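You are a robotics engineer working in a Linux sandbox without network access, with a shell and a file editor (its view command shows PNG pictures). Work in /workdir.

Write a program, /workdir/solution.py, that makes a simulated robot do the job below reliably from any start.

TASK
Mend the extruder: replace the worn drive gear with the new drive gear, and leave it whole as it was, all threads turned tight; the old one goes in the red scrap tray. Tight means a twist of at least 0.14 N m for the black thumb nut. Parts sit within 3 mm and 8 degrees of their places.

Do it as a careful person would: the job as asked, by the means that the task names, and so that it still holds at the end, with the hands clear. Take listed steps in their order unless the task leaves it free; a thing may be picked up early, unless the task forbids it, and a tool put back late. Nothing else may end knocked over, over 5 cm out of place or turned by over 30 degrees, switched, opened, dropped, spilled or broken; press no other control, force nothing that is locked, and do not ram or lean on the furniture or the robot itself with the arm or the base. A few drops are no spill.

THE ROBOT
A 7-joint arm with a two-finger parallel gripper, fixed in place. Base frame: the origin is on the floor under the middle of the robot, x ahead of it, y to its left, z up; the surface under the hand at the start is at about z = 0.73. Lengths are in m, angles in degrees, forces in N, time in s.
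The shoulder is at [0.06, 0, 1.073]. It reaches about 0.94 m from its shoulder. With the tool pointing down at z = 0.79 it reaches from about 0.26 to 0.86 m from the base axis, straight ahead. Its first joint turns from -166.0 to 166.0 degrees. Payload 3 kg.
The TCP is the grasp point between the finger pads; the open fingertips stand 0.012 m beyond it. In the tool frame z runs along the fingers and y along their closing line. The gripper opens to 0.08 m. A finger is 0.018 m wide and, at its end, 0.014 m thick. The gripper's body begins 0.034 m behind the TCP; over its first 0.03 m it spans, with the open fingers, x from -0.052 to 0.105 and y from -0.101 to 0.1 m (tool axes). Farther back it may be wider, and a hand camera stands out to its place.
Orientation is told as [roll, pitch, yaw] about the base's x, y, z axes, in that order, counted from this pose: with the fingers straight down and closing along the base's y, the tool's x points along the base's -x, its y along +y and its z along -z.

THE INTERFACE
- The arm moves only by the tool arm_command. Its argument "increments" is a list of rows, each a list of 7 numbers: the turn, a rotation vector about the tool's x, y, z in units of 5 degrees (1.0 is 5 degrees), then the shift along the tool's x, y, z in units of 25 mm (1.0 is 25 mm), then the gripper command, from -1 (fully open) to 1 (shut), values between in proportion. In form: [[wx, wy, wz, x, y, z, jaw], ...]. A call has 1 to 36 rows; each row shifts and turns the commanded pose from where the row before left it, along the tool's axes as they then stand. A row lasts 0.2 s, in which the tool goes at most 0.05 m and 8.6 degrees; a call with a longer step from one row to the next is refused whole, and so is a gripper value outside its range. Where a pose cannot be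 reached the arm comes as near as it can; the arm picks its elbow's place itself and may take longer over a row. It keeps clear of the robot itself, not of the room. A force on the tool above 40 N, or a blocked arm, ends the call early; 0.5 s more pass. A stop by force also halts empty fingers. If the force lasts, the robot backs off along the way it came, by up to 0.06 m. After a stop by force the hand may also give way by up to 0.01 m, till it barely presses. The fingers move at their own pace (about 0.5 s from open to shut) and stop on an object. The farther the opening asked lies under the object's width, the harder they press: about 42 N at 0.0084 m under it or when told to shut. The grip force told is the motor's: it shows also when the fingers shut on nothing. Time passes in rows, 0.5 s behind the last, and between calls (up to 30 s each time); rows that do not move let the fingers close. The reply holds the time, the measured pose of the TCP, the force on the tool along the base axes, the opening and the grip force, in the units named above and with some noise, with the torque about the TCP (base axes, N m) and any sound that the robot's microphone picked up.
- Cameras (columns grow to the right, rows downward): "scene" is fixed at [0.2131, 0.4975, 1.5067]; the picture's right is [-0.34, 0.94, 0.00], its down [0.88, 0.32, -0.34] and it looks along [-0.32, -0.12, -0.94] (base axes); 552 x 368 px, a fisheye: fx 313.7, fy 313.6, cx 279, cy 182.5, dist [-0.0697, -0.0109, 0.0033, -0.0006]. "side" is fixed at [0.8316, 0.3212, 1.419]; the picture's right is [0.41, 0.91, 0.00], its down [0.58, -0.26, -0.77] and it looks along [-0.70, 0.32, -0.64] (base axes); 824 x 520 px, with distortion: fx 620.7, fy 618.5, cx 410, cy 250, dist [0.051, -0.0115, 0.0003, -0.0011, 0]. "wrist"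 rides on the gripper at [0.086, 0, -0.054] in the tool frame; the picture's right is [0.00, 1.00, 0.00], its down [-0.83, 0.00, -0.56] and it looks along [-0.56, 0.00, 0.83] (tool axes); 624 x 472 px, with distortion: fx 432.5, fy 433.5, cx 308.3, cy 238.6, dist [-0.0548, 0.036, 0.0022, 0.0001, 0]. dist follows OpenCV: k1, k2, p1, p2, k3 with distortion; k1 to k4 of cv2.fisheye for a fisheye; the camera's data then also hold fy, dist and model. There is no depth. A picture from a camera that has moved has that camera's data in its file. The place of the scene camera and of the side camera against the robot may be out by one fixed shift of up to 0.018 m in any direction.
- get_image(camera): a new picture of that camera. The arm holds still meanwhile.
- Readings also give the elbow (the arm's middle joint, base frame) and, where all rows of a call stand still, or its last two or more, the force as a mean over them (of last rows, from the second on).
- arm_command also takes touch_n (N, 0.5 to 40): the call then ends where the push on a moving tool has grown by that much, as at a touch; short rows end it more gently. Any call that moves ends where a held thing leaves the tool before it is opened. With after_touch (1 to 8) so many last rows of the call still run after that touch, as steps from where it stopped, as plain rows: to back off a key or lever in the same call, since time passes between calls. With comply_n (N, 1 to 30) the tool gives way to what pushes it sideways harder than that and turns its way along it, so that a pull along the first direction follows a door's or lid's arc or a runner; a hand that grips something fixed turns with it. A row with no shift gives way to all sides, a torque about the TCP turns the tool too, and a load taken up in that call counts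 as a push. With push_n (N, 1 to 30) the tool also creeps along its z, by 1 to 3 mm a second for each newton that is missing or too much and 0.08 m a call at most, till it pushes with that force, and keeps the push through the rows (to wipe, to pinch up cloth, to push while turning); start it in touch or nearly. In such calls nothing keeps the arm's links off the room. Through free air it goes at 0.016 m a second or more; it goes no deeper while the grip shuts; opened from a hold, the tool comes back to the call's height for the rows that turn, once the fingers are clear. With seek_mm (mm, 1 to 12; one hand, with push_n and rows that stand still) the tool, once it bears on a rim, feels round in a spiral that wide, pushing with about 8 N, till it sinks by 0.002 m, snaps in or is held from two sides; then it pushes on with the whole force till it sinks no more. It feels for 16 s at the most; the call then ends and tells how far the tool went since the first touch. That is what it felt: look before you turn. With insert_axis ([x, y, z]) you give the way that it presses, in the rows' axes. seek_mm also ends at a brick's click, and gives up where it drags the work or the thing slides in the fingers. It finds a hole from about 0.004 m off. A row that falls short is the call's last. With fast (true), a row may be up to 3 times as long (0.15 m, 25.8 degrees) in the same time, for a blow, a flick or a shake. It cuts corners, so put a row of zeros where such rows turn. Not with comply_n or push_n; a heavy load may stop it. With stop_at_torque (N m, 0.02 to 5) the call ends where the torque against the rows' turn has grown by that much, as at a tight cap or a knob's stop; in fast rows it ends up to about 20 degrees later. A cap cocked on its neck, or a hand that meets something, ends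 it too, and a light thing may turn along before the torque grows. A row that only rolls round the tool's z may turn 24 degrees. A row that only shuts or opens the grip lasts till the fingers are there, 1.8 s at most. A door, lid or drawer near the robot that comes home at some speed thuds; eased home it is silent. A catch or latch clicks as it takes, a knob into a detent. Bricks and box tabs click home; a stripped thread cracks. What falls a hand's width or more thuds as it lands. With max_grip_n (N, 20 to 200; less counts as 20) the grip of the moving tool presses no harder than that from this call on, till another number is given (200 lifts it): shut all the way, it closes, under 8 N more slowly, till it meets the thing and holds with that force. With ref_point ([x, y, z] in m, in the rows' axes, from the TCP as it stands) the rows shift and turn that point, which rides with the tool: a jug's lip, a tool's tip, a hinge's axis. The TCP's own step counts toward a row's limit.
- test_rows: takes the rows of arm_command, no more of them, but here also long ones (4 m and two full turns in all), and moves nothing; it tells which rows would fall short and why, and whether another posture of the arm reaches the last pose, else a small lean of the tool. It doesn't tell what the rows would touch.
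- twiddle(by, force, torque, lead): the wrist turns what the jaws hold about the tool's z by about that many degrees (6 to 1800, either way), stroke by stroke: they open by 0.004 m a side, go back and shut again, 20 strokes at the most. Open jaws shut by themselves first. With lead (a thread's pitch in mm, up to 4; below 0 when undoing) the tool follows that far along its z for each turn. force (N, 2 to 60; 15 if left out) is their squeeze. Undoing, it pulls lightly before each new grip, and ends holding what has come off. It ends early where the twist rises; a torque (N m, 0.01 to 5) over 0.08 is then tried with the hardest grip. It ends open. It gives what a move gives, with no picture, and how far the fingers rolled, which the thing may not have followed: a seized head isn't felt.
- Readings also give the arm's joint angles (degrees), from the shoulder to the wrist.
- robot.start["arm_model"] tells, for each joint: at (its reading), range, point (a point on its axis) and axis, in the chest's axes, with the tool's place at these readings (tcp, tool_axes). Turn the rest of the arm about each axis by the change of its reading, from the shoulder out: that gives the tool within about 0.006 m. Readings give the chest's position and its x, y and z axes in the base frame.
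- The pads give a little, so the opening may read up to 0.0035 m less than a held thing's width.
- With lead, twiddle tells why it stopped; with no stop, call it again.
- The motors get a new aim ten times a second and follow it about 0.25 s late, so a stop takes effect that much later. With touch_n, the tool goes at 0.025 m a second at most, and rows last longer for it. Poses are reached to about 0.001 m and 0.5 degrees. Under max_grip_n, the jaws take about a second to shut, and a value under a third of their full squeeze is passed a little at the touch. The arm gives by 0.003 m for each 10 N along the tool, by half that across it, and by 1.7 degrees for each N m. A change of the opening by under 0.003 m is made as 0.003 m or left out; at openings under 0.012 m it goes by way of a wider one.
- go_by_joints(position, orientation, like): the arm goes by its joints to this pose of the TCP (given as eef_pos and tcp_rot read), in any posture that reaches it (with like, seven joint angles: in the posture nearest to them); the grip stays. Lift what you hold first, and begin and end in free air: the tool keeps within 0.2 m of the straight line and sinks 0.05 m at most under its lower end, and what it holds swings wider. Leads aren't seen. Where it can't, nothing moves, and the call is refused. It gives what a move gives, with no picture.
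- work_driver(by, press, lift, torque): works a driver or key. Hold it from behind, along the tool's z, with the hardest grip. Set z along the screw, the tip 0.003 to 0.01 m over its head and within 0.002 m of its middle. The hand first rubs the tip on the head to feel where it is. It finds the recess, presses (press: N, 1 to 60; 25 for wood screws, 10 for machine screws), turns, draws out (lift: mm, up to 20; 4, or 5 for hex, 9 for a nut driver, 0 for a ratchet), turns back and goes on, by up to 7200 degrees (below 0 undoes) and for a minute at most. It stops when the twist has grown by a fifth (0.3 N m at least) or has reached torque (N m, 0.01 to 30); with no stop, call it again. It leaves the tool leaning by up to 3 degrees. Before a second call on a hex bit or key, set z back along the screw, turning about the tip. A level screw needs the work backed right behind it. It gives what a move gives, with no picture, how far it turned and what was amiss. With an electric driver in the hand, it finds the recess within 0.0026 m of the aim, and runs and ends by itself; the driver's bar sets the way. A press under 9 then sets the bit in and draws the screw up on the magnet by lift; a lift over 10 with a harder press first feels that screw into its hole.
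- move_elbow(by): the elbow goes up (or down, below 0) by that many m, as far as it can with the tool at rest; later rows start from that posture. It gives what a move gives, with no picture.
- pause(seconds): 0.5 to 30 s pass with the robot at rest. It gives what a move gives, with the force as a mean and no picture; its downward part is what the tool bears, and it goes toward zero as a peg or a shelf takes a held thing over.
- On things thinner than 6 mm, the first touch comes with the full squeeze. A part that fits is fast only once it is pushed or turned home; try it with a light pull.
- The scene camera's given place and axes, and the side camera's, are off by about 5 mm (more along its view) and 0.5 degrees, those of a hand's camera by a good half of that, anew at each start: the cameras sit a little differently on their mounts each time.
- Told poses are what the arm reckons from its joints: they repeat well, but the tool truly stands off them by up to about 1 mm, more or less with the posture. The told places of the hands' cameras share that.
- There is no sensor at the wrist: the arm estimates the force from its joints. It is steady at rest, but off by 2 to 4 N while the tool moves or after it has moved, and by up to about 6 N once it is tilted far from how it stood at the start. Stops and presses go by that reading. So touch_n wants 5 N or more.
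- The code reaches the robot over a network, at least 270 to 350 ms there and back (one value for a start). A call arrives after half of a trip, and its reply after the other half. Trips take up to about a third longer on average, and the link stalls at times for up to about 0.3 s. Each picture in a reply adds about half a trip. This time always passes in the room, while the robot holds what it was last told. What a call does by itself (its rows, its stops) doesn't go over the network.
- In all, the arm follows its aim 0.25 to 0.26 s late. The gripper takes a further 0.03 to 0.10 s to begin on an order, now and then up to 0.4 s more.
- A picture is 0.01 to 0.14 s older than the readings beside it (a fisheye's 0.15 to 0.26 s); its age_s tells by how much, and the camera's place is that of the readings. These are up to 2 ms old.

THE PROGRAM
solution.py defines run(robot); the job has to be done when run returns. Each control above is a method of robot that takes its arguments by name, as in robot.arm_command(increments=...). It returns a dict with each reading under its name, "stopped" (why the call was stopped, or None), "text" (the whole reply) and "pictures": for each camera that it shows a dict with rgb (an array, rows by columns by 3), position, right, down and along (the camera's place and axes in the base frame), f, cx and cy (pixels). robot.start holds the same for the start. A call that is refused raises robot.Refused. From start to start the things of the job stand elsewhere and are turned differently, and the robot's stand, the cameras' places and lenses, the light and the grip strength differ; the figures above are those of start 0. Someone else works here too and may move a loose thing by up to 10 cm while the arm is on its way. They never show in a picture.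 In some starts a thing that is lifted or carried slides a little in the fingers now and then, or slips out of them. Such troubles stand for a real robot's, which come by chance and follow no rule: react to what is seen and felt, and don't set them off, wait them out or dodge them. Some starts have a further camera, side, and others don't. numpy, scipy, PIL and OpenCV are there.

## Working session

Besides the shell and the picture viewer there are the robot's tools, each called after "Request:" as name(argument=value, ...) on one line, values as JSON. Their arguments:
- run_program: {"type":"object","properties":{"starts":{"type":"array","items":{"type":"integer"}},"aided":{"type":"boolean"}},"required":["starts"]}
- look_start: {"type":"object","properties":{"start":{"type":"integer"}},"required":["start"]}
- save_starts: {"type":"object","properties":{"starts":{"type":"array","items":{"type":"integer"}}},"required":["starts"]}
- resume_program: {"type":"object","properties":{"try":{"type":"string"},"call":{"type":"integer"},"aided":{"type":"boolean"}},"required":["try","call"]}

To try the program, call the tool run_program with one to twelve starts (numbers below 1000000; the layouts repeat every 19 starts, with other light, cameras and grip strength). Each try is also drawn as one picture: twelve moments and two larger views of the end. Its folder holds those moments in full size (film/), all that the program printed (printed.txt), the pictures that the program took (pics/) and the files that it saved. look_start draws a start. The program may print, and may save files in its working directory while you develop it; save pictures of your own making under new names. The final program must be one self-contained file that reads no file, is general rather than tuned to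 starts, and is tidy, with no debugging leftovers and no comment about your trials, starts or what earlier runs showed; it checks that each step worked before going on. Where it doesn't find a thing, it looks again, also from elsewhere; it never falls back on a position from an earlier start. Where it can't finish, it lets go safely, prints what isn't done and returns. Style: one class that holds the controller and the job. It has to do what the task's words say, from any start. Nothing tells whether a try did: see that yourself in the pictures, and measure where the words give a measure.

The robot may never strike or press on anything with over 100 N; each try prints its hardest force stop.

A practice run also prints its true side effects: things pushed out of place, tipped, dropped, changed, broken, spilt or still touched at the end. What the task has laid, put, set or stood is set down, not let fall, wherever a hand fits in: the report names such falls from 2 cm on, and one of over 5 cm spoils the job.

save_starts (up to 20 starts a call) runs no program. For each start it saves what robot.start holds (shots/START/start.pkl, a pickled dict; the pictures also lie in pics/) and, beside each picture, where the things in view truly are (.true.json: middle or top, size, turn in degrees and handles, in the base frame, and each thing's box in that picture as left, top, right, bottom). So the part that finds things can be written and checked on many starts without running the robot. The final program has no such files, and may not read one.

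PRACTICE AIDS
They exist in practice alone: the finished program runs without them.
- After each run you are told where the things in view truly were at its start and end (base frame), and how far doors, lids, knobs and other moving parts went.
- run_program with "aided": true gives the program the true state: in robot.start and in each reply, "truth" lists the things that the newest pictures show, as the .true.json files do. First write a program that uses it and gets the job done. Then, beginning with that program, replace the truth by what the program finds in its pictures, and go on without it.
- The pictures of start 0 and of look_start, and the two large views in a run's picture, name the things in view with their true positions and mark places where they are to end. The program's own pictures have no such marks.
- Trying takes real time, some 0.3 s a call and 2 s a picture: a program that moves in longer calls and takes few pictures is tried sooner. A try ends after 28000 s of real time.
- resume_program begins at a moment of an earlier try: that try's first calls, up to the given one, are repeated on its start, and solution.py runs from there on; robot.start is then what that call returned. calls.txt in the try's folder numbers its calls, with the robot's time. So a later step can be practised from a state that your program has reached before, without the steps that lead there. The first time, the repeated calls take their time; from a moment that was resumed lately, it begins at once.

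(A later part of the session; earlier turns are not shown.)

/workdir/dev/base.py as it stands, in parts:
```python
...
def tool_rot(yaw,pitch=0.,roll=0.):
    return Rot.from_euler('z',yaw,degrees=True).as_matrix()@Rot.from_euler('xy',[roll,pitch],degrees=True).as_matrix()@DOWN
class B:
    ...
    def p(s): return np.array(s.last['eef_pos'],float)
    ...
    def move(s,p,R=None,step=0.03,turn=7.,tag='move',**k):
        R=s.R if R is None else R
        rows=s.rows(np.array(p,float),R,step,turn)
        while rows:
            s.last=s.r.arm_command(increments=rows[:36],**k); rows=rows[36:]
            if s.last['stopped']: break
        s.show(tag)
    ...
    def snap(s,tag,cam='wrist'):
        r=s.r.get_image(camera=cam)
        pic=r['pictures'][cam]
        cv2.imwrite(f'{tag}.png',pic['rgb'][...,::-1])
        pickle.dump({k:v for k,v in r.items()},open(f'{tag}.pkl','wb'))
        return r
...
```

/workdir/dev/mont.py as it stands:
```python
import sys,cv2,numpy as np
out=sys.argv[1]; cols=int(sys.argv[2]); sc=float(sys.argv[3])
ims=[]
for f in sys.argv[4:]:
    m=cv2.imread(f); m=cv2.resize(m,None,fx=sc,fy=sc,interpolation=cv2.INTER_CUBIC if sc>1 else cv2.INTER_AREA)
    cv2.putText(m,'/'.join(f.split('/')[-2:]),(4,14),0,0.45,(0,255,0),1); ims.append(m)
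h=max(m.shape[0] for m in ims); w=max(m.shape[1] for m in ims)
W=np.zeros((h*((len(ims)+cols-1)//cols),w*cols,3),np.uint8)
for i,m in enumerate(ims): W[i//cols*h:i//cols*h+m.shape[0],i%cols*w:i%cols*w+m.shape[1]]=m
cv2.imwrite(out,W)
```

```bash
cd /workdir; cat > dev/e8.py <<'E'
def run(robot):
    b=B(robot); b.jaw=1
    C=np.array([0.2835,0.6883,0.801]); ey=-11
    R9=tool_rot(ey+90)
    quiet=lambda tag:None
    show=b.show
    def gear(): return [(o['centre'],o['tilt']) for o in b.last['truth'] if 'new' in o['name']]
    for dx,dy,mode in [(0,1.3,'seek'),(1.5,0,'seek'),(-2,1,'seek'),(0,-2.5,'seek'),(2,2,'seek'),(0,1.2,'comply'),(1.2,0,'comply'),(-1.2,0,'comply'),(0,-1.2,'comply')]:
        T=np.array([C[0]+dx/1000,C[1]+dy/1000,0.])
        b.show=quiet
        b.move(T+[0,0,0.845],R9,step=0.005)
        b.move(T+[0,0,0.842],R9,step=0.002)
        b.move(T+[0,0,0.839],R9,step=0.002)
        p0=b.p
        b.move(b.p-[0,0,0.008],b.R,step=0.001,touch_n=6)
        l=b.last
        print('off',dx,dy,mode,'before',np.round((p0-C)[:2]*1000,1),'after',np.round((b.p-C)[:2]*1000,1),'z',b.p[2],'F',l['ft_force'],(l['stopped'] or '')[:20],gear(),l['time'])
        if l['stopped']:
            if mode=='seek': b.last=robot.arm_command(increments=[[0,0,0,0,0,0,1.]]*3,push_n=6,seek_mm=4)
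            else: b.last=robot.arm_command(increments=[[0,0,0,0,0,0,1.]]*12,push_n=7,comply_n=2)
            show('   '+mode); print('   ',np.round((b.p-C)[:2]*1000,1),b.last['stopped'],gear())
        b.move([b.p[0],b.p[1],0.845],b.R,step=0.004)
    b.snap('g_end')
E
cat dev/base.py dev/e8.py > solution.py
```

```text
(no output)
```

Request:
resume_program(try="007_start0", call=182, aided=true)

```text
start 0: the program ran to its end; ended at 738 s after 54 calls; force stops 0; side effects: ext gear is still touched; picture: runs/011_start0/film.png
truly, at the start (base frame, m): new drive gear middle [0.188, 0.586, 0.739], turned -101.0 degrees; extruder cover middle [0.284, 0.69, 0.801], turned -11.0 degrees; black thumb nut middle [0.245, 0.697, 0.813], turned -11.0 degrees; black thumb nut middle [0.322, 0.682, 0.813], turned -11.0 degrees; feed knob middle [0.284, 0.69, 0.817], turned -11.0 degrees; worn drive gear middle [0.284, 0.69, 0.786], turned -11.0 degrees; red scrap tray top [0.474, 0.673, 0.734], turned -11.0 degrees
truly, at the end (base frame, m): new drive gear middle [0.284, 0.689, 0.837], turned -102.0 degrees; extruder cover middle [0.275, 0.489, 0.734], turned -11.0 degrees; black thumb nut middle [0.246, 0.545, 0.737], turned -102.0 degrees; black thumb nut middle [0.294, 0.536, 0.737], turned -84.0 degrees; feed knob middle [0.344, 0.578, 0.739], turned -11.0 degrees; worn drive gear middle [0.474, 0.673, 0.743], turned -11.0 degrees; red scrap tray top [0.474, 0.673, 0.734], turned -11.0 degrees; red scrap tray middle [0.474, 0.673, 0.742], turned -11.0 degrees; extruder leaflet middle [0.265, 0.937, 0.863], turned -9.0 degrees; blue fuse middle [-0.083, 0.714, 0.749], turned -11.0 degrees; grey relay middle [-0.099, 0.766,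 0.753], turned -11.0 degrees; fuse holder middle [-0.098, 0.77, 0.738], turned -11.0 degrees; green terminal plug middle [-0.088, 0.819, 0.748], turned -11.0 degrees; red fuse middle [-0.134, 0.724, 0.749], turned -11.0 degrees
  0.2] stopped in row 3: it sank and bears again, or is held from two sides; the commanded pose is now the measured one [([0.283, 0.69, 0.787], 0)]
off 0 -2.5 seek before [ 0.2 -2.4] after [ 0.3 -2.2] z 0.8362 F [0.1, -0.3, 0.1] stopped in row 8: th [([0.284, 0.687, 0.827], 0)] 664.7
   seek t 670.9 [0.2835, 0.6884, 0.7949] [0.0, -0.6, 79.0] F [0.6, -2.7, 0.3] T [0.57, 0.11, -0.01] w 0.0132 42.2 j7 2.0 stopped in row 3: it sank and bears again, or is held from two sides; 
      ['mean force: [-0.08, -0.71, 2.01]', 'the tool went since the first touch: [-0.0003, 0.001, -0.0399]']
    [0.  0.1] stopped in row 3: it sank and bears again, or is held from two sides; the commanded pose is now the measured one [([0.284, 0.69, 0.787], 0)]
off 2 2 seek before [2.1 2.1] after [2.  2.4] z 0.8359 F [0.0, -0.9, 0.8] stopped in row 8: th [([0.286, 0.692, 0.828], 1)] 680.7
   seek t 688.0 [0.2835, 0.6887, 0.795] [-0.2, -0.4, 79.0] F [-1.3, -1.8, 0.5] T [0.19, -0.05, 0.14] w 0.0132 41.6 j7 2.2 stopped in row 3: it sank and bears again, or is held from two sides; 
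      ['mean force: [-0.64, -1.46, 3.26]', 'the tool went since the first touch: [-0.002, -0.0022, -0.041]']
    [0.  0.4] stopped in row 3: it sank and bears again, or is held from two sides; the commanded pose is now the measured one [([0.284, 0.69, 0.787], 0)]
off 0 1.2 comply before [0.2 1. ] after [0.1 1. ] z 0.8341 F [-1.6, -2.0, -0.4] stopped in row 9: th [([0.284, 0.69, 0.826], 1)] 698.4
   comply t 701.8 [0.2834, 0.6884, 0.812] [-0.4, 0.0, 79.0] F [0.4, -1.6, -0.2] T [0.21, 0.15, 0.12] w 0.0132 42.3 j7 2.2 
      ['mean force: [-0.62, -2.04, 1.85]']
    [-0.1  0.1] None [([0.284, 0.69, 0.803], 1)]
off 1.2 0 comply before [ 1.5 -0.5] after [ 0.9 -0.2] z 0.8347 F [-0.2, -1.2, 0.7] stopped in row 9: th [([0.284, 0.689, 0.826], 0)] 711.2
   comply t 714.5 [0.2837, 0.6882, 0.8184] [0.3, -0.1, 79.5] F [0.2, -0.4, 1.1] T [0.09, 0.15, 0.14] w 0.0132 41.8 j7 1.2 
      ['mean force: [-0.92, -0.21, 1.88]']
    [ 0.2 -0.1] None [([0.284, 0.689, 0.81], 0)]
off -1.2 0 comply before [-1.4 -0.6] after [-0.3  0.3] z 0.8315 F [1.7, 1.3, 0.9]  [([0.283, 0.689, 0.823], 0)] 723.3
off 0 -1.2 comply before [ 0.6 -1.7] after [ 0.4 -0.5] z 0.8344 F [-0.8, -0.5, 1.8] stopped in row 8: th [([0.284, 0.689, 0.826], 1)] 731.6
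   comply t 735.0 [0.2835, 0.6883, 0.8177] [-0.4, -0.3, 79.3] F [0.9, -1.5, 0.3] T [0.3, 0.05, 0.0] w 0.0132 41.9 j7 1.9 
      ['mean force: [-0.98, 0.12, 1.86]']
    [0. 0.] None [([0.284, 0.689, 0.809], 1)]
```

```bash
cd /workdir; cat $(ls -d runs/* | tail -1)/printed.txt
```

```text
off 0 1.3 seek before [0.3 0.9] after [0.6 0.6] z 0.8346 F [-0.9, -1.5, 1.4] stopped in row 9: th [([0.284, 0.69, 0.826], 0)] 616.0
   seek t 622.0 [0.2836, 0.6886, 0.7951] [0.2, -0.3, 79.0] F [-0.2, -0.6, 0.5] T [-0.06, 0.07, 0.08] w 0.0132 41.4 j7 1.7 stopped in row 3: it sank and bears again, or is held from two sides; 
      ['mean force: [-0.91, -1.65, 2.48]', 'the tool went since the first touch: [-0.0006, -0.0003, -0.0396]']
    [0.1 0.3] stopped in row 3: it sank and bears again, or is held from two sides; the commanded pose is now the measured one [([0.284, 0.69, 0.787], 0)]
off 1.5 0 seek before [1.3 0.1] after [0.7 0.5] z 0.8345 F [-0.4, -2.2, 1.8] stopped in row 9: th [([0.284, 0.69, 0.826], 0)] 632.0
   seek t 638.1 [0.2835, 0.6887, 0.7952] [-0.1, 0.2, 79.0] F [2.1, -2.8, 1.2] T [0.37, 0.32, 0.09] w 0.0132 42.4 j7 1.9 stopped in row 3: it sank and bears again, or is held from two sides; 
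      ['mean force: [-0.06, -1.6, 2.68]', 'the tool went since the first touch: [-0.0006, 0.0002, -0.0394]']
    [0.  0.4] stopped in row 3: it sank and bears again, or is held from two sides; the commanded pose is now the measured one [([0.284, 0.69, 0.787], 0)]
off -2 1 seek before [-1.   1.1] after [-0.5  1.3] z 0.8349 F [-1.1, -1.6, 1.3] stopped in row 8: th [([0.283, 0.69, 0.826], 0)] 647.9
   seek t 655.1 [0.2834, 0.6885, 0.7951] [-0.2, 0.0, 79.0] F [-0.8, -2.6, 1.2] T [0.23, -0.05, 0.02] w 0.0132 41.8 j7 2.1 stopped in row 3: it sank and bears again, or is held from two sides; 
      ['mean force: [-0.44, -3.16, 2.86]', 'the tool went since the first touch: [0.0006, -0.0011, -0.0402]']
    [-0.1  0.2] stopped in row 3: it sank and bears again, or is held from two sides; the commanded pose is now the measured one [([0.283, 0.69, 0.787], 0)]
off 0 -2.5 seek before [ 0.2 -2.4] after [ 0.3 -2.2] z 0.8362 F [0.1, -0.3, 0.1] stopped in row 8: th [([0.284, 0.687, 0.827], 0)] 664.7
   seek t 670.9 [0.2835, 0.6884, 0.7949] [0.0, -0.6, 79.0] F [0.6, -2.7, 0.3] T [0.57, 0.11, -0.01] w 0.0132 42.2 j7 2.0 stopped in row 3: it sank and bears again, or is held from two sides; 
      ['mean force: [-0.08, -0.71, 2.01]', 'the tool went since the first touch: [-0.0003, 0.001, -0.0399]']
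    [0.  0.1] stopped in row 3: it sank and bears again, or is held from two sides; the commanded pose is now the measured one [([0.284, 0.69, 0.787], 0)]
off 2 2 seek before [2.1 2.1] after [2.  2.4] z 0.8359 F [0.0, -0.9, 0.8] stopped in row 8: th [([0.286, 0.692, 0.828], 1)] 680.7
   seek t 688.0 [0.2835, 0.6887, 0.795] [-0.2, -0.4, 79.0] F [-1.3, -1.8, 0.5] T [0.19, -0.05, 0.14] w 0.0132 41.6 j7 2.2 stopped in row 3: it sank and bears again, or is held from two sides; 
      ['mean force: [-0.64, -1.46, 3.26]', 'the tool went since the first touch: [-0.002, -0.0022, -0.041]']
    [0.  0.4] stopped in row 3: it sank and bears again, or is held from two sides; the commanded pose is now the measured one [([0.284, 0.69, 0.787], 0)]
off 0 1.2 comply before [0.2 1. ] after [0.1 1. ] z 0.8341 F [-1.6, -2.0, -0.4] stopped in row 9: th [([0.284, 0.69, 0.826], 1)] 698.4
   comply t 701.8 [0.2834, 0.6884, 0.812] [-0.4, 0.0, 79.0] F [0.4, -1.6, -0.2] T [0.21, 0.15, 0.12] w 0.0132 42.3 j7 2.2 
      ['mean force: [-0.62, -2.04, 1.85]']
    [-0.1  0.1] None [([0.284, 0.69, 0.803], 1)]
off 1.2 0 comply before [ 1.5 -0.5] after [ 0.9 -0.2] z 0.8347 F [-0.2, -1.2, 0.7] stopped in row 9: th [([0.284, 0.689, 0.826], 0)] 711.2
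   comply t 714.5 [0.2837, 0.6882, 0.8184] [0.3, -0.1, 79.5] F [0.2, -0.4, 1.1] T [0.09, 0.15, 0.14] w 0.0132 41.8 j7 1.2 
      ['mean force: [-0.92, -0.21, 1.88]']
    [ 0.2 -0.1] None [([0.284, 0.689, 0.81], 0)]
off -1.2 0 comply before [-1.4 -0.6] after [-0.3  0.3] z 0.8315 F [1.7, 1.3, 0.9]  [([0.283, 0.689, 0.823], 0)] 723.3
off 0 -1.2 comply before [ 0.6 -1.7] after [ 0.4 -0.5] z 0.8344 F [-0.8, -0.5, 1.8] stopped in row 8: th [([0.284, 0.689, 0.826], 1)] 731.6
   comply t 735.0 [0.2835, 0.6883, 0.8177] [-0.4, -0.3, 79.3] F [0.9, -1.5, 0.3] T [0.3, 0.05, 0.0] w 0.0132 41.9 j7 1.9 
      ['mean force: [-0.98, 0.12, 1.86]']
    [0. 0.] None [([0.284, 0.689, 0.809], 1)]
```

```bash
cd /workdir; cat > dev/e9.py <<'E'
def run(robot):
    b=B(robot)
    C=np.array([0.2837,0.6898,0.801]); ey=-11
    ux=np.array([np.cos(np.radians(ey)),np.sin(np.radians(ey)),0]); uy=np.array([-ux[1],ux[0],0])
    at=lambda x,y,z: np.array([C[0],C[1],z])+ux*x+uy*y
    # side views of the hand
    cam=robot.start['pictures']['side']; a=cam['along']; az=np.degrees(np.arctan2(a[1],a[0]))
    P=np.array([0.52,0.47,1.12])
    b.move([0.2,0.5,1.12],tool_rot(60))
    b.move(P,tool_rot(az-90,0,-38)); b.snap('h0','side')
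    b.move(P,tool_rot(az,30,0)); b.snap('h1','side')
    b.move(P,tool_rot(az-90)); 
    show=b.show; b.show=lambda t:None
    # feel the hand's back (-x), front (+x) and flank against the knob (top 0.825, r 0.012)
    b.jaw=1-0.03/0.04
    def probe(yaw,xt,yt,tag):
        R=tool_rot(yaw)
        # knob under tool point (xt,yt)
        T=at(0,0,0)-R@np.array([xt,yt,0]); T[2]=0.87
        b.move([b.p[0],b.p[1],max(b.p[2],0.87)]); b.move(T,R)
        b.move([T[0],T[1],0.802],R,step=0.01,touch_n=8)
        if not b.last['stopped']: b.move([T[0],T[1],0.746],R,step=0.004,touch_n=6)
        l=b.last
        print(tag,xt,yt,'z',l['eef_pos'][2],'underside at',round(0.825-l['eef_pos'][2],4),(l['stopped'] or '')[:20],l['ft_force'],l['wrist_torque'])
    for x in (0.05,0.045,0.055,0.062): probe(ey+270,-x,0,'back')
    for x in (0.05,0.06,0.075,0.09,0.105,0.12,0.135): probe(ey+270-180,-x,0,'back-from-behind') if False else None
    b.move([b.p[0],b.p[1],0.87])
    for x in (0.05,0.065,0.08,0.095,0.11,0.125): probe(ey+270,x,0,'front')
    b.move([b.p[0],b.p[1],0.87])
    for y in (0.075,0.09,0.105,0.115): probe(ey+180,0,-y,'flank')
E
python3 - <<'E'
import numpy as np
from scipy.spatial.transform import Rotation as Rot
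DOWN=np.diag([-1.,1.,-1.])
for y in (90,180,270):
    R=Rot.from_euler('z',y,degrees=True).as_matrix()@DOWN; print(y,R[:,0].round(),R[:,1].round())
E
```

```text
90 [-0. -1.  0.] [-1.  0.  0.]
180 [ 1. -0.  0.] [-0. -1.  0.]
270 [0. 1. 0.] [ 1. -0.  0.]
```

```bash
cd /workdir; python3 - <<'E'
s=open('dev/e9.py').read()
s=s.replace("for x in (0.05,0.045,0.055,0.062): probe(ey+270,-x,0,'back')","for x in (0.046,0.05,0.056,0.062,0.07): probe(ey+90,-x,0,'back')")
s=s.replace("    for x in (0.05,0.06,0.075,0.09,0.105,0.12,0.135): probe(ey+270-180,-x,0,'back-from-behind') if False else None\n","")
s=s.replace("    for y in (0.075,0.09,0.105,0.115): probe(ey+180,0,-y,'flank')\n","")
s=s.replace("    for x in (0.05,0.065,0.08,0.095,0.11,0.125)","    for y in (0.075,0.09,0.105,0.115): probe(ey+180,0,-y,'flank')\n    b.move([b.p[0],b.p[1],0.87])\n    for x in (0.05,0.065,0.08,0.095,0.11,0.125)")
open('dev/e9.py','w').write(s)
E
cat dev/base.py dev/e9.py > solution.py; tail -22 solution.py
```

```text
    b.move([0.2,0.5,1.12],tool_rot(60))
    b.move(P,tool_rot(az-90,0,-38)); b.snap('h0','side')
    b.move(P,tool_rot(az,30,0)); b.snap('h1','side')
    b.move(P,tool_rot(az-90)); 
    show=b.show; b.show=lambda t:None
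    # feel the hand's back (-x), front (+x) and flank against the knob (top 0.825, r 0.012)
    b.jaw=1-0.03/0.04
    def probe(yaw,xt,yt,tag):
        R=tool_rot(yaw)
        # knob under tool point (xt,yt)
        T=at(0,0,0)-R@np.array([xt,yt,0]); T[2]=0.87
        b.move([b.p[0],b.p[1],max(b.p[2],0.87)]); b.move(T,R)
        b.move([T[0],T[1],0.802],R,step=0.01,touch_n=8)
        if not b.last['stopped']: b.move([T[0],T[1],0.746],R,step=0.004,touch_n=6)
        l=b.last
        print(tag,xt,yt,'z',l['eef_pos'][2],'underside at',round(0.825-l['eef_pos'][2],4),(l['stopped'] or '')[:20],l['ft_force'],l['wrist_torque'])
    for x in (0.046,0.05,0.056,0.062,0.07): probe(ey+90,-x,0,'back')
    b.move([b.p[0],b.p[1],0.87])
    for y in (0.075,0.09,0.105,0.115): probe(ey+180,0,-y,'flank')
    b.move([b.p[0],b.p[1],0.87])
    for x in (0.05,0.065,0.08,0.095,0.11,0.125): probe(ey+270,x,0,'front')
    b.move([b.p[0],b.p[1],0.87])
```

Request:
run_program(starts=[0], aided=true)

```text
start 0: the program ran to its end; ended at 167 s after 69 calls; force stops 0; side effects: none; picture: runs/012_start0/film.png
truly, at the start (base frame, m): new drive gear middle [0.188, 0.586, 0.739], turned -101.0 degrees; extruder cover middle [0.284, 0.69, 0.801], turned -11.0 degrees; black thumb nut middle [0.245, 0.697, 0.813], turned -11.0 degrees; black thumb nut middle [0.322, 0.682, 0.813], turned -11.0 degrees; feed knob middle [0.284, 0.69, 0.817], turned -11.0 degrees; worn drive gear middle [0.284, 0.69, 0.786], turned -11.0 degrees; red scrap tray top [0.474, 0.673, 0.734], turned -11.0 degrees
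truly, at the end (base frame, m): new drive gear middle [0.188, 0.586, 0.739], turned -101.0 degrees; extruder cover middle [0.284, 0.69, 0.801], turned -11.0 degrees; black thumb nut middle [0.245, 0.697, 0.813], turned -11.0 degrees; black thumb nut middle [0.322, 0.682, 0.813], turned -11.0 degrees; feed knob middle [0.284, 0.69, 0.817], turned -11.0 degrees; red scrap tray top [0.474, 0.673, 0.734], turned -11.0 degrees; red scrap tray middle [0.474, 0.673, 0.742], turned -11.0 degrees; extruder leaflet middle [0.265, 0.937, 0.863], turned -9.0 degrees; grey relay middle [-0.099, 0.766, 0.753], turned -11.0 degrees; fuse holder middle [-0.098, 0.77, 0.738], turned -11.0 degrees; green terminal plug middle [-0.088, 0.819, 0.748], turned -11.0 degrees
move t 2.6 [0.2001, 0.5, 1.1197] [0.0, 0.3, 60.3] F [-0.8, -0.5, 0.8] T [0.03, 0.1, -0.09] w 0.08 0.0 j7 13.2 
move t 5.7 [0.5202, 0.4692, 1.1211] [-38.0, -0.1, 65.2] F [-1.0, 0.2, 1.2] T [-0.04, 0.06, 0.18] w 0.08 0.0 j7 5.8 
move t 9.8 [0.5196, 0.4699, 1.1194] [-0.2, 29.8, 155.8] F [-0.5, -1.0, 0.6] T [0.27, 0.19, 0.14] w 0.08 0.0 j7 -89.7 
move t 14.2 [0.5199, 0.47, 1.1197] [-0.4, 0.2, 65.2] F [-1.2, -0.3, -1.2] T [0.14, 0.15, -0.11] w 0.08 0.1 j7 -19.3 
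back -0.046 0 z 0.7802 underside at 0.0448 stopped in row 7: th [-2.1, -1.2, -1.0] [0.2, -0.09, 0.07]
back -0.05 0 z 0.78 underside at 0.045 stopped in row 7: th [-0.5, -1.7, 0.1] [0.22, 0.15, 0.06]
back -0.056 0 z 0.7798 underside at 0.0452 stopped in row 7: th [0.4, -2.5, 0.5] [0.21, 0.26, 0.07]
back -0.062 0 z 0.7792 underside at 0.0458 stopped in row 9: th [-0.2, -0.7, -0.1] [0.15, 0.07, 0.08]
back -0.07 0 z 0.7454 underside at 0.0796  [-1.8, -0.5, 1.2] [0.19, -0.17, 0.09]
flank 0 -0.075 z 0.7906 underside at 0.0344 stopped in row 5: th [-0.7, 0.0, 0.0] [0.13, 0.08, 0.11]
flank 0 -0.09 z 0.7903 underside at 0.0347 stopped in row 5: th [-1.5, -1.7, 4.0] [0.37, 0.01, 0.02]
flank 0 -0.105 z 0.7879 underside at 0.0371 stopped in row 6: th [-1.3, -4.8, 1.8] [0.66, -0.08, 0.11]
flank 0 -0.115 z 0.7456 underside at 0.0794  [0.4, -1.0, 0.4] [0.18, 0.19, 0.05]
front 0.05 0 z 0.7478 underside at 0.0772 stopped in row 14: t [-0.6, -0.2, 0.8] [0.11, 0.11, 0.03]
front 0.065 0 z 0.7548 underside at 0.0702 stopped in row 14: t [-1.2, 0.6, 1.9] [0.28, -0.21, 0.12]
front 0.08 0 z 0.7699 underside at 0.0551 stopped in row 11: t [-0.1, -1.4, 3.7] [0.42, -0.03, 0.0]
front 0.095 0 z 0.7763 underside at 0.0487 stopped in row 8: th [-1.6, -1.7, 1.1] [0.37, -0.06, -0.02]
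front 0.11 0 z 0.7696 underside at 0.0554 stopped in row 10: t [-1.6, -1.1, -0.1] [0.25, -0.08, -0.07]
front 0.125 0 z 0.7458 underside at 0.0792  [0.3, -0.6, 1.0] [0.19, 0.05, 0.1]
```

```bash
cd /workdir; D=$(ls -d runs/* | tail -1); cat $D/printed.txt; python3 dev/mont.py dev/a.png 2 1 $D/h0.png $D/h1.png
```

```text
move t 2.6 [0.2001, 0.5, 1.1197] [0.0, 0.3, 60.3] F [-0.8, -0.5, 0.8] T [0.03, 0.1, -0.09] w 0.08 0.0 j7 13.2 
move t 5.7 [0.5202, 0.4692, 1.1211] [-38.0, -0.1, 65.2] F [-1.0, 0.2, 1.2] T [-0.04, 0.06, 0.18] w 0.08 0.0 j7 5.8 
move t 9.8 [0.5196, 0.4699, 1.1194] [-0.2, 29.8, 155.8] F [-0.5, -1.0, 0.6] T [0.27, 0.19, 0.14] w 0.08 0.0 j7 -89.7 
move t 14.2 [0.5199, 0.47, 1.1197] [-0.4, 0.2, 65.2] F [-1.2, -0.3, -1.2] T [0.14, 0.15, -0.11] w 0.08 0.1 j7 -19.3 
back -0.046 0 z 0.7802 underside at 0.0448 stopped in row 7: th [-2.1, -1.2, -1.0] [0.2, -0.09, 0.07]
back -0.05 0 z 0.78 underside at 0.045 stopped in row 7: th [-0.5, -1.7, 0.1] [0.22, 0.15, 0.06]
back -0.056 0 z 0.7798 underside at 0.0452 stopped in row 7: th [0.4, -2.5, 0.5] [0.21, 0.26, 0.07]
back -0.062 0 z 0.7792 underside at 0.0458 stopped in row 9: th [-0.2, -0.7, -0.1] [0.15, 0.07, 0.08]
back -0.07 0 z 0.7454 underside at 0.0796  [-1.8, -0.5, 1.2] [0.19, -0.17, 0.09]
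flank 0 -0.075 z 0.7906 underside at 0.0344 stopped in row 5: th [-0.7, 0.0, 0.0] [0.13, 0.08, 0.11]
flank 0 -0.09 z 0.7903 underside at 0.0347 stopped in row 5: th [-1.5, -1.7, 4.0] [0.37, 0.01, 0.02]
flank 0 -0.105 z 0.7879 underside at 0.0371 stopped in row 6: th [-1.3, -4.8, 1.8] [0.66, -0.08, 0.11]
flank 0 -0.115 z 0.7456 underside at 0.0794  [0.4, -1.0, 0.4] [0.18, 0.19, 0.05]
front 0.05 0 z 0.7478 underside at 0.0772 stopped in row 14: t [-0.6, -0.2, 0.8] [0.11, 0.11, 0.03]
front 0.065 0 z 0.7548 underside at 0.0702 stopped in row 14: t [-1.2, 0.6, 1.9] [0.28, -0.21, 0.12]
front 0.08 0 z 0.7699 underside at 0.0551 stopped in row 11: t [-0.1, -1.4, 3.7] [0.42, -0.03, 0.0]
front 0.095 0 z 0.7763 underside at 0.0487 stopped in row 8: th [-1.6, -1.7, 1.1] [0.37, -0.06, -0.02]
front 0.11 0 z 0.7696 underside at 0.0554 stopped in row 10: t [-1.6, -1.1, -0.1] [0.25, -0.08, -0.07]
front 0.125 0 z 0.7458 underside at 0.0792  [0.3, -0.6, 1.0] [0.19, 0.05, 0.1]
```

View /workdir/dev/a.png

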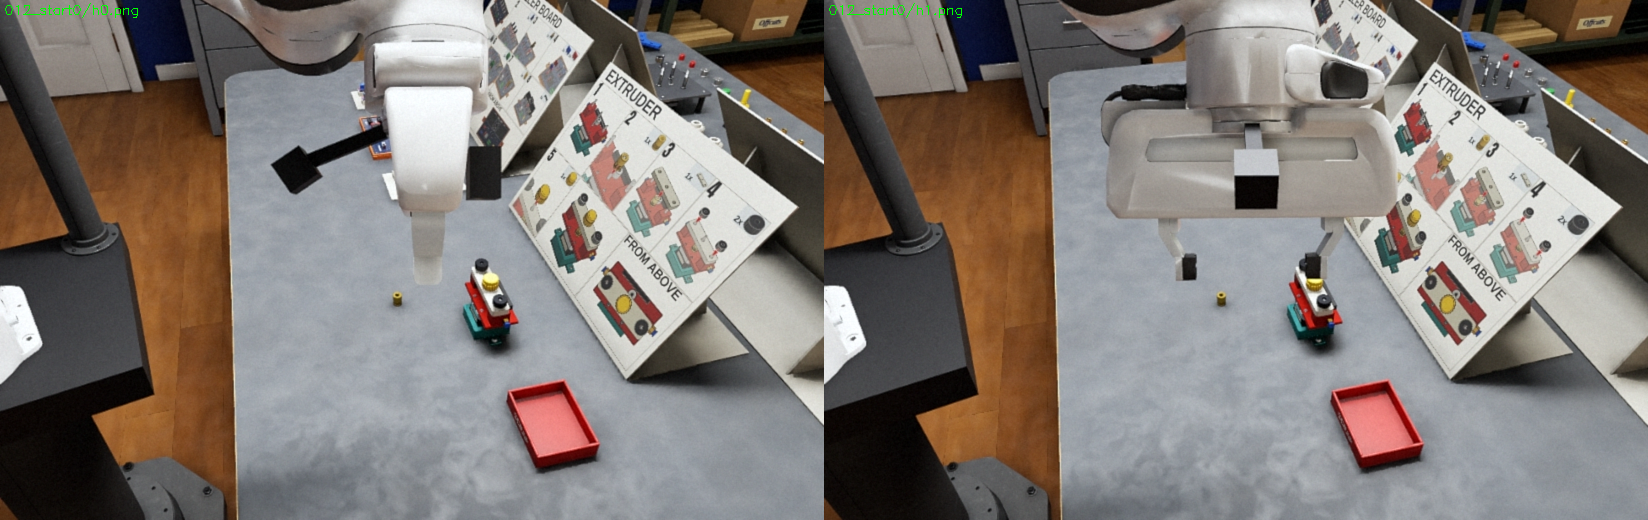

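```bash
cd /workdir; cat > dev/geo0.py <<'E'
import numpy as np, cv2, pickle
from scipy.spatial.transform import Rotation as Rot
from scipy.optimize import least_squares
DOWN=np.diag([-1.,1.,-1.])
def load(f):
    r=pickle.load(open(f,'rb')); p=r['pictures']['wrist']
    return dict(rgb=p['rgb'],pos=np.array(p['position']),R=np.array([p['right'],p['down'],p['along']]).T,
      K=np.array([[p['f'],0,p['cx']],[0,p['fy'],p['cy']],[0,0,1]]),dist=np.array(p['dist']),r=r)
def proj(v,P,cal=np.zeros(6)):
    R=v['R']@Rot.from_rotvec(cal[3:]).as_matrix(); c=v['pos']+v['R']@cal[:3]
    Q=(P-c)@R
    return cv2.projectPoints(Q.reshape(-1,1,3),np.zeros(3),np.zeros(3),v['K'],v['dist'])[0].reshape(-1,2)
def world(P,e):
    a=np.radians(e[3]); R=np.array([[np.cos(a),-np.sin(a),0],[np.sin(a),np.cos(a),0],[0,0,1]])
    return P@R.T+e[:3]
E
cd runs/006_start0; python3 - <<'E'
import cv2,numpy as np
ims=[]
for n in ('s0','s1','s2','s3'):
    m=cv2.imread(n+'.png')[20:380,130:490]; m=(255*(m/255.)**0.7).astype(np.uint8); m=cv2.resize(m,None,fx=2.5,fy=2.5,interpolation=cv2.INTER_CUBIC); ims.append(m)
cv2.imwrite('../../dev/a.png',np.vstack([np.hstack(ims[:2]),np.hstack(ims[2:])]))
E
```

```text
(no output)
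```

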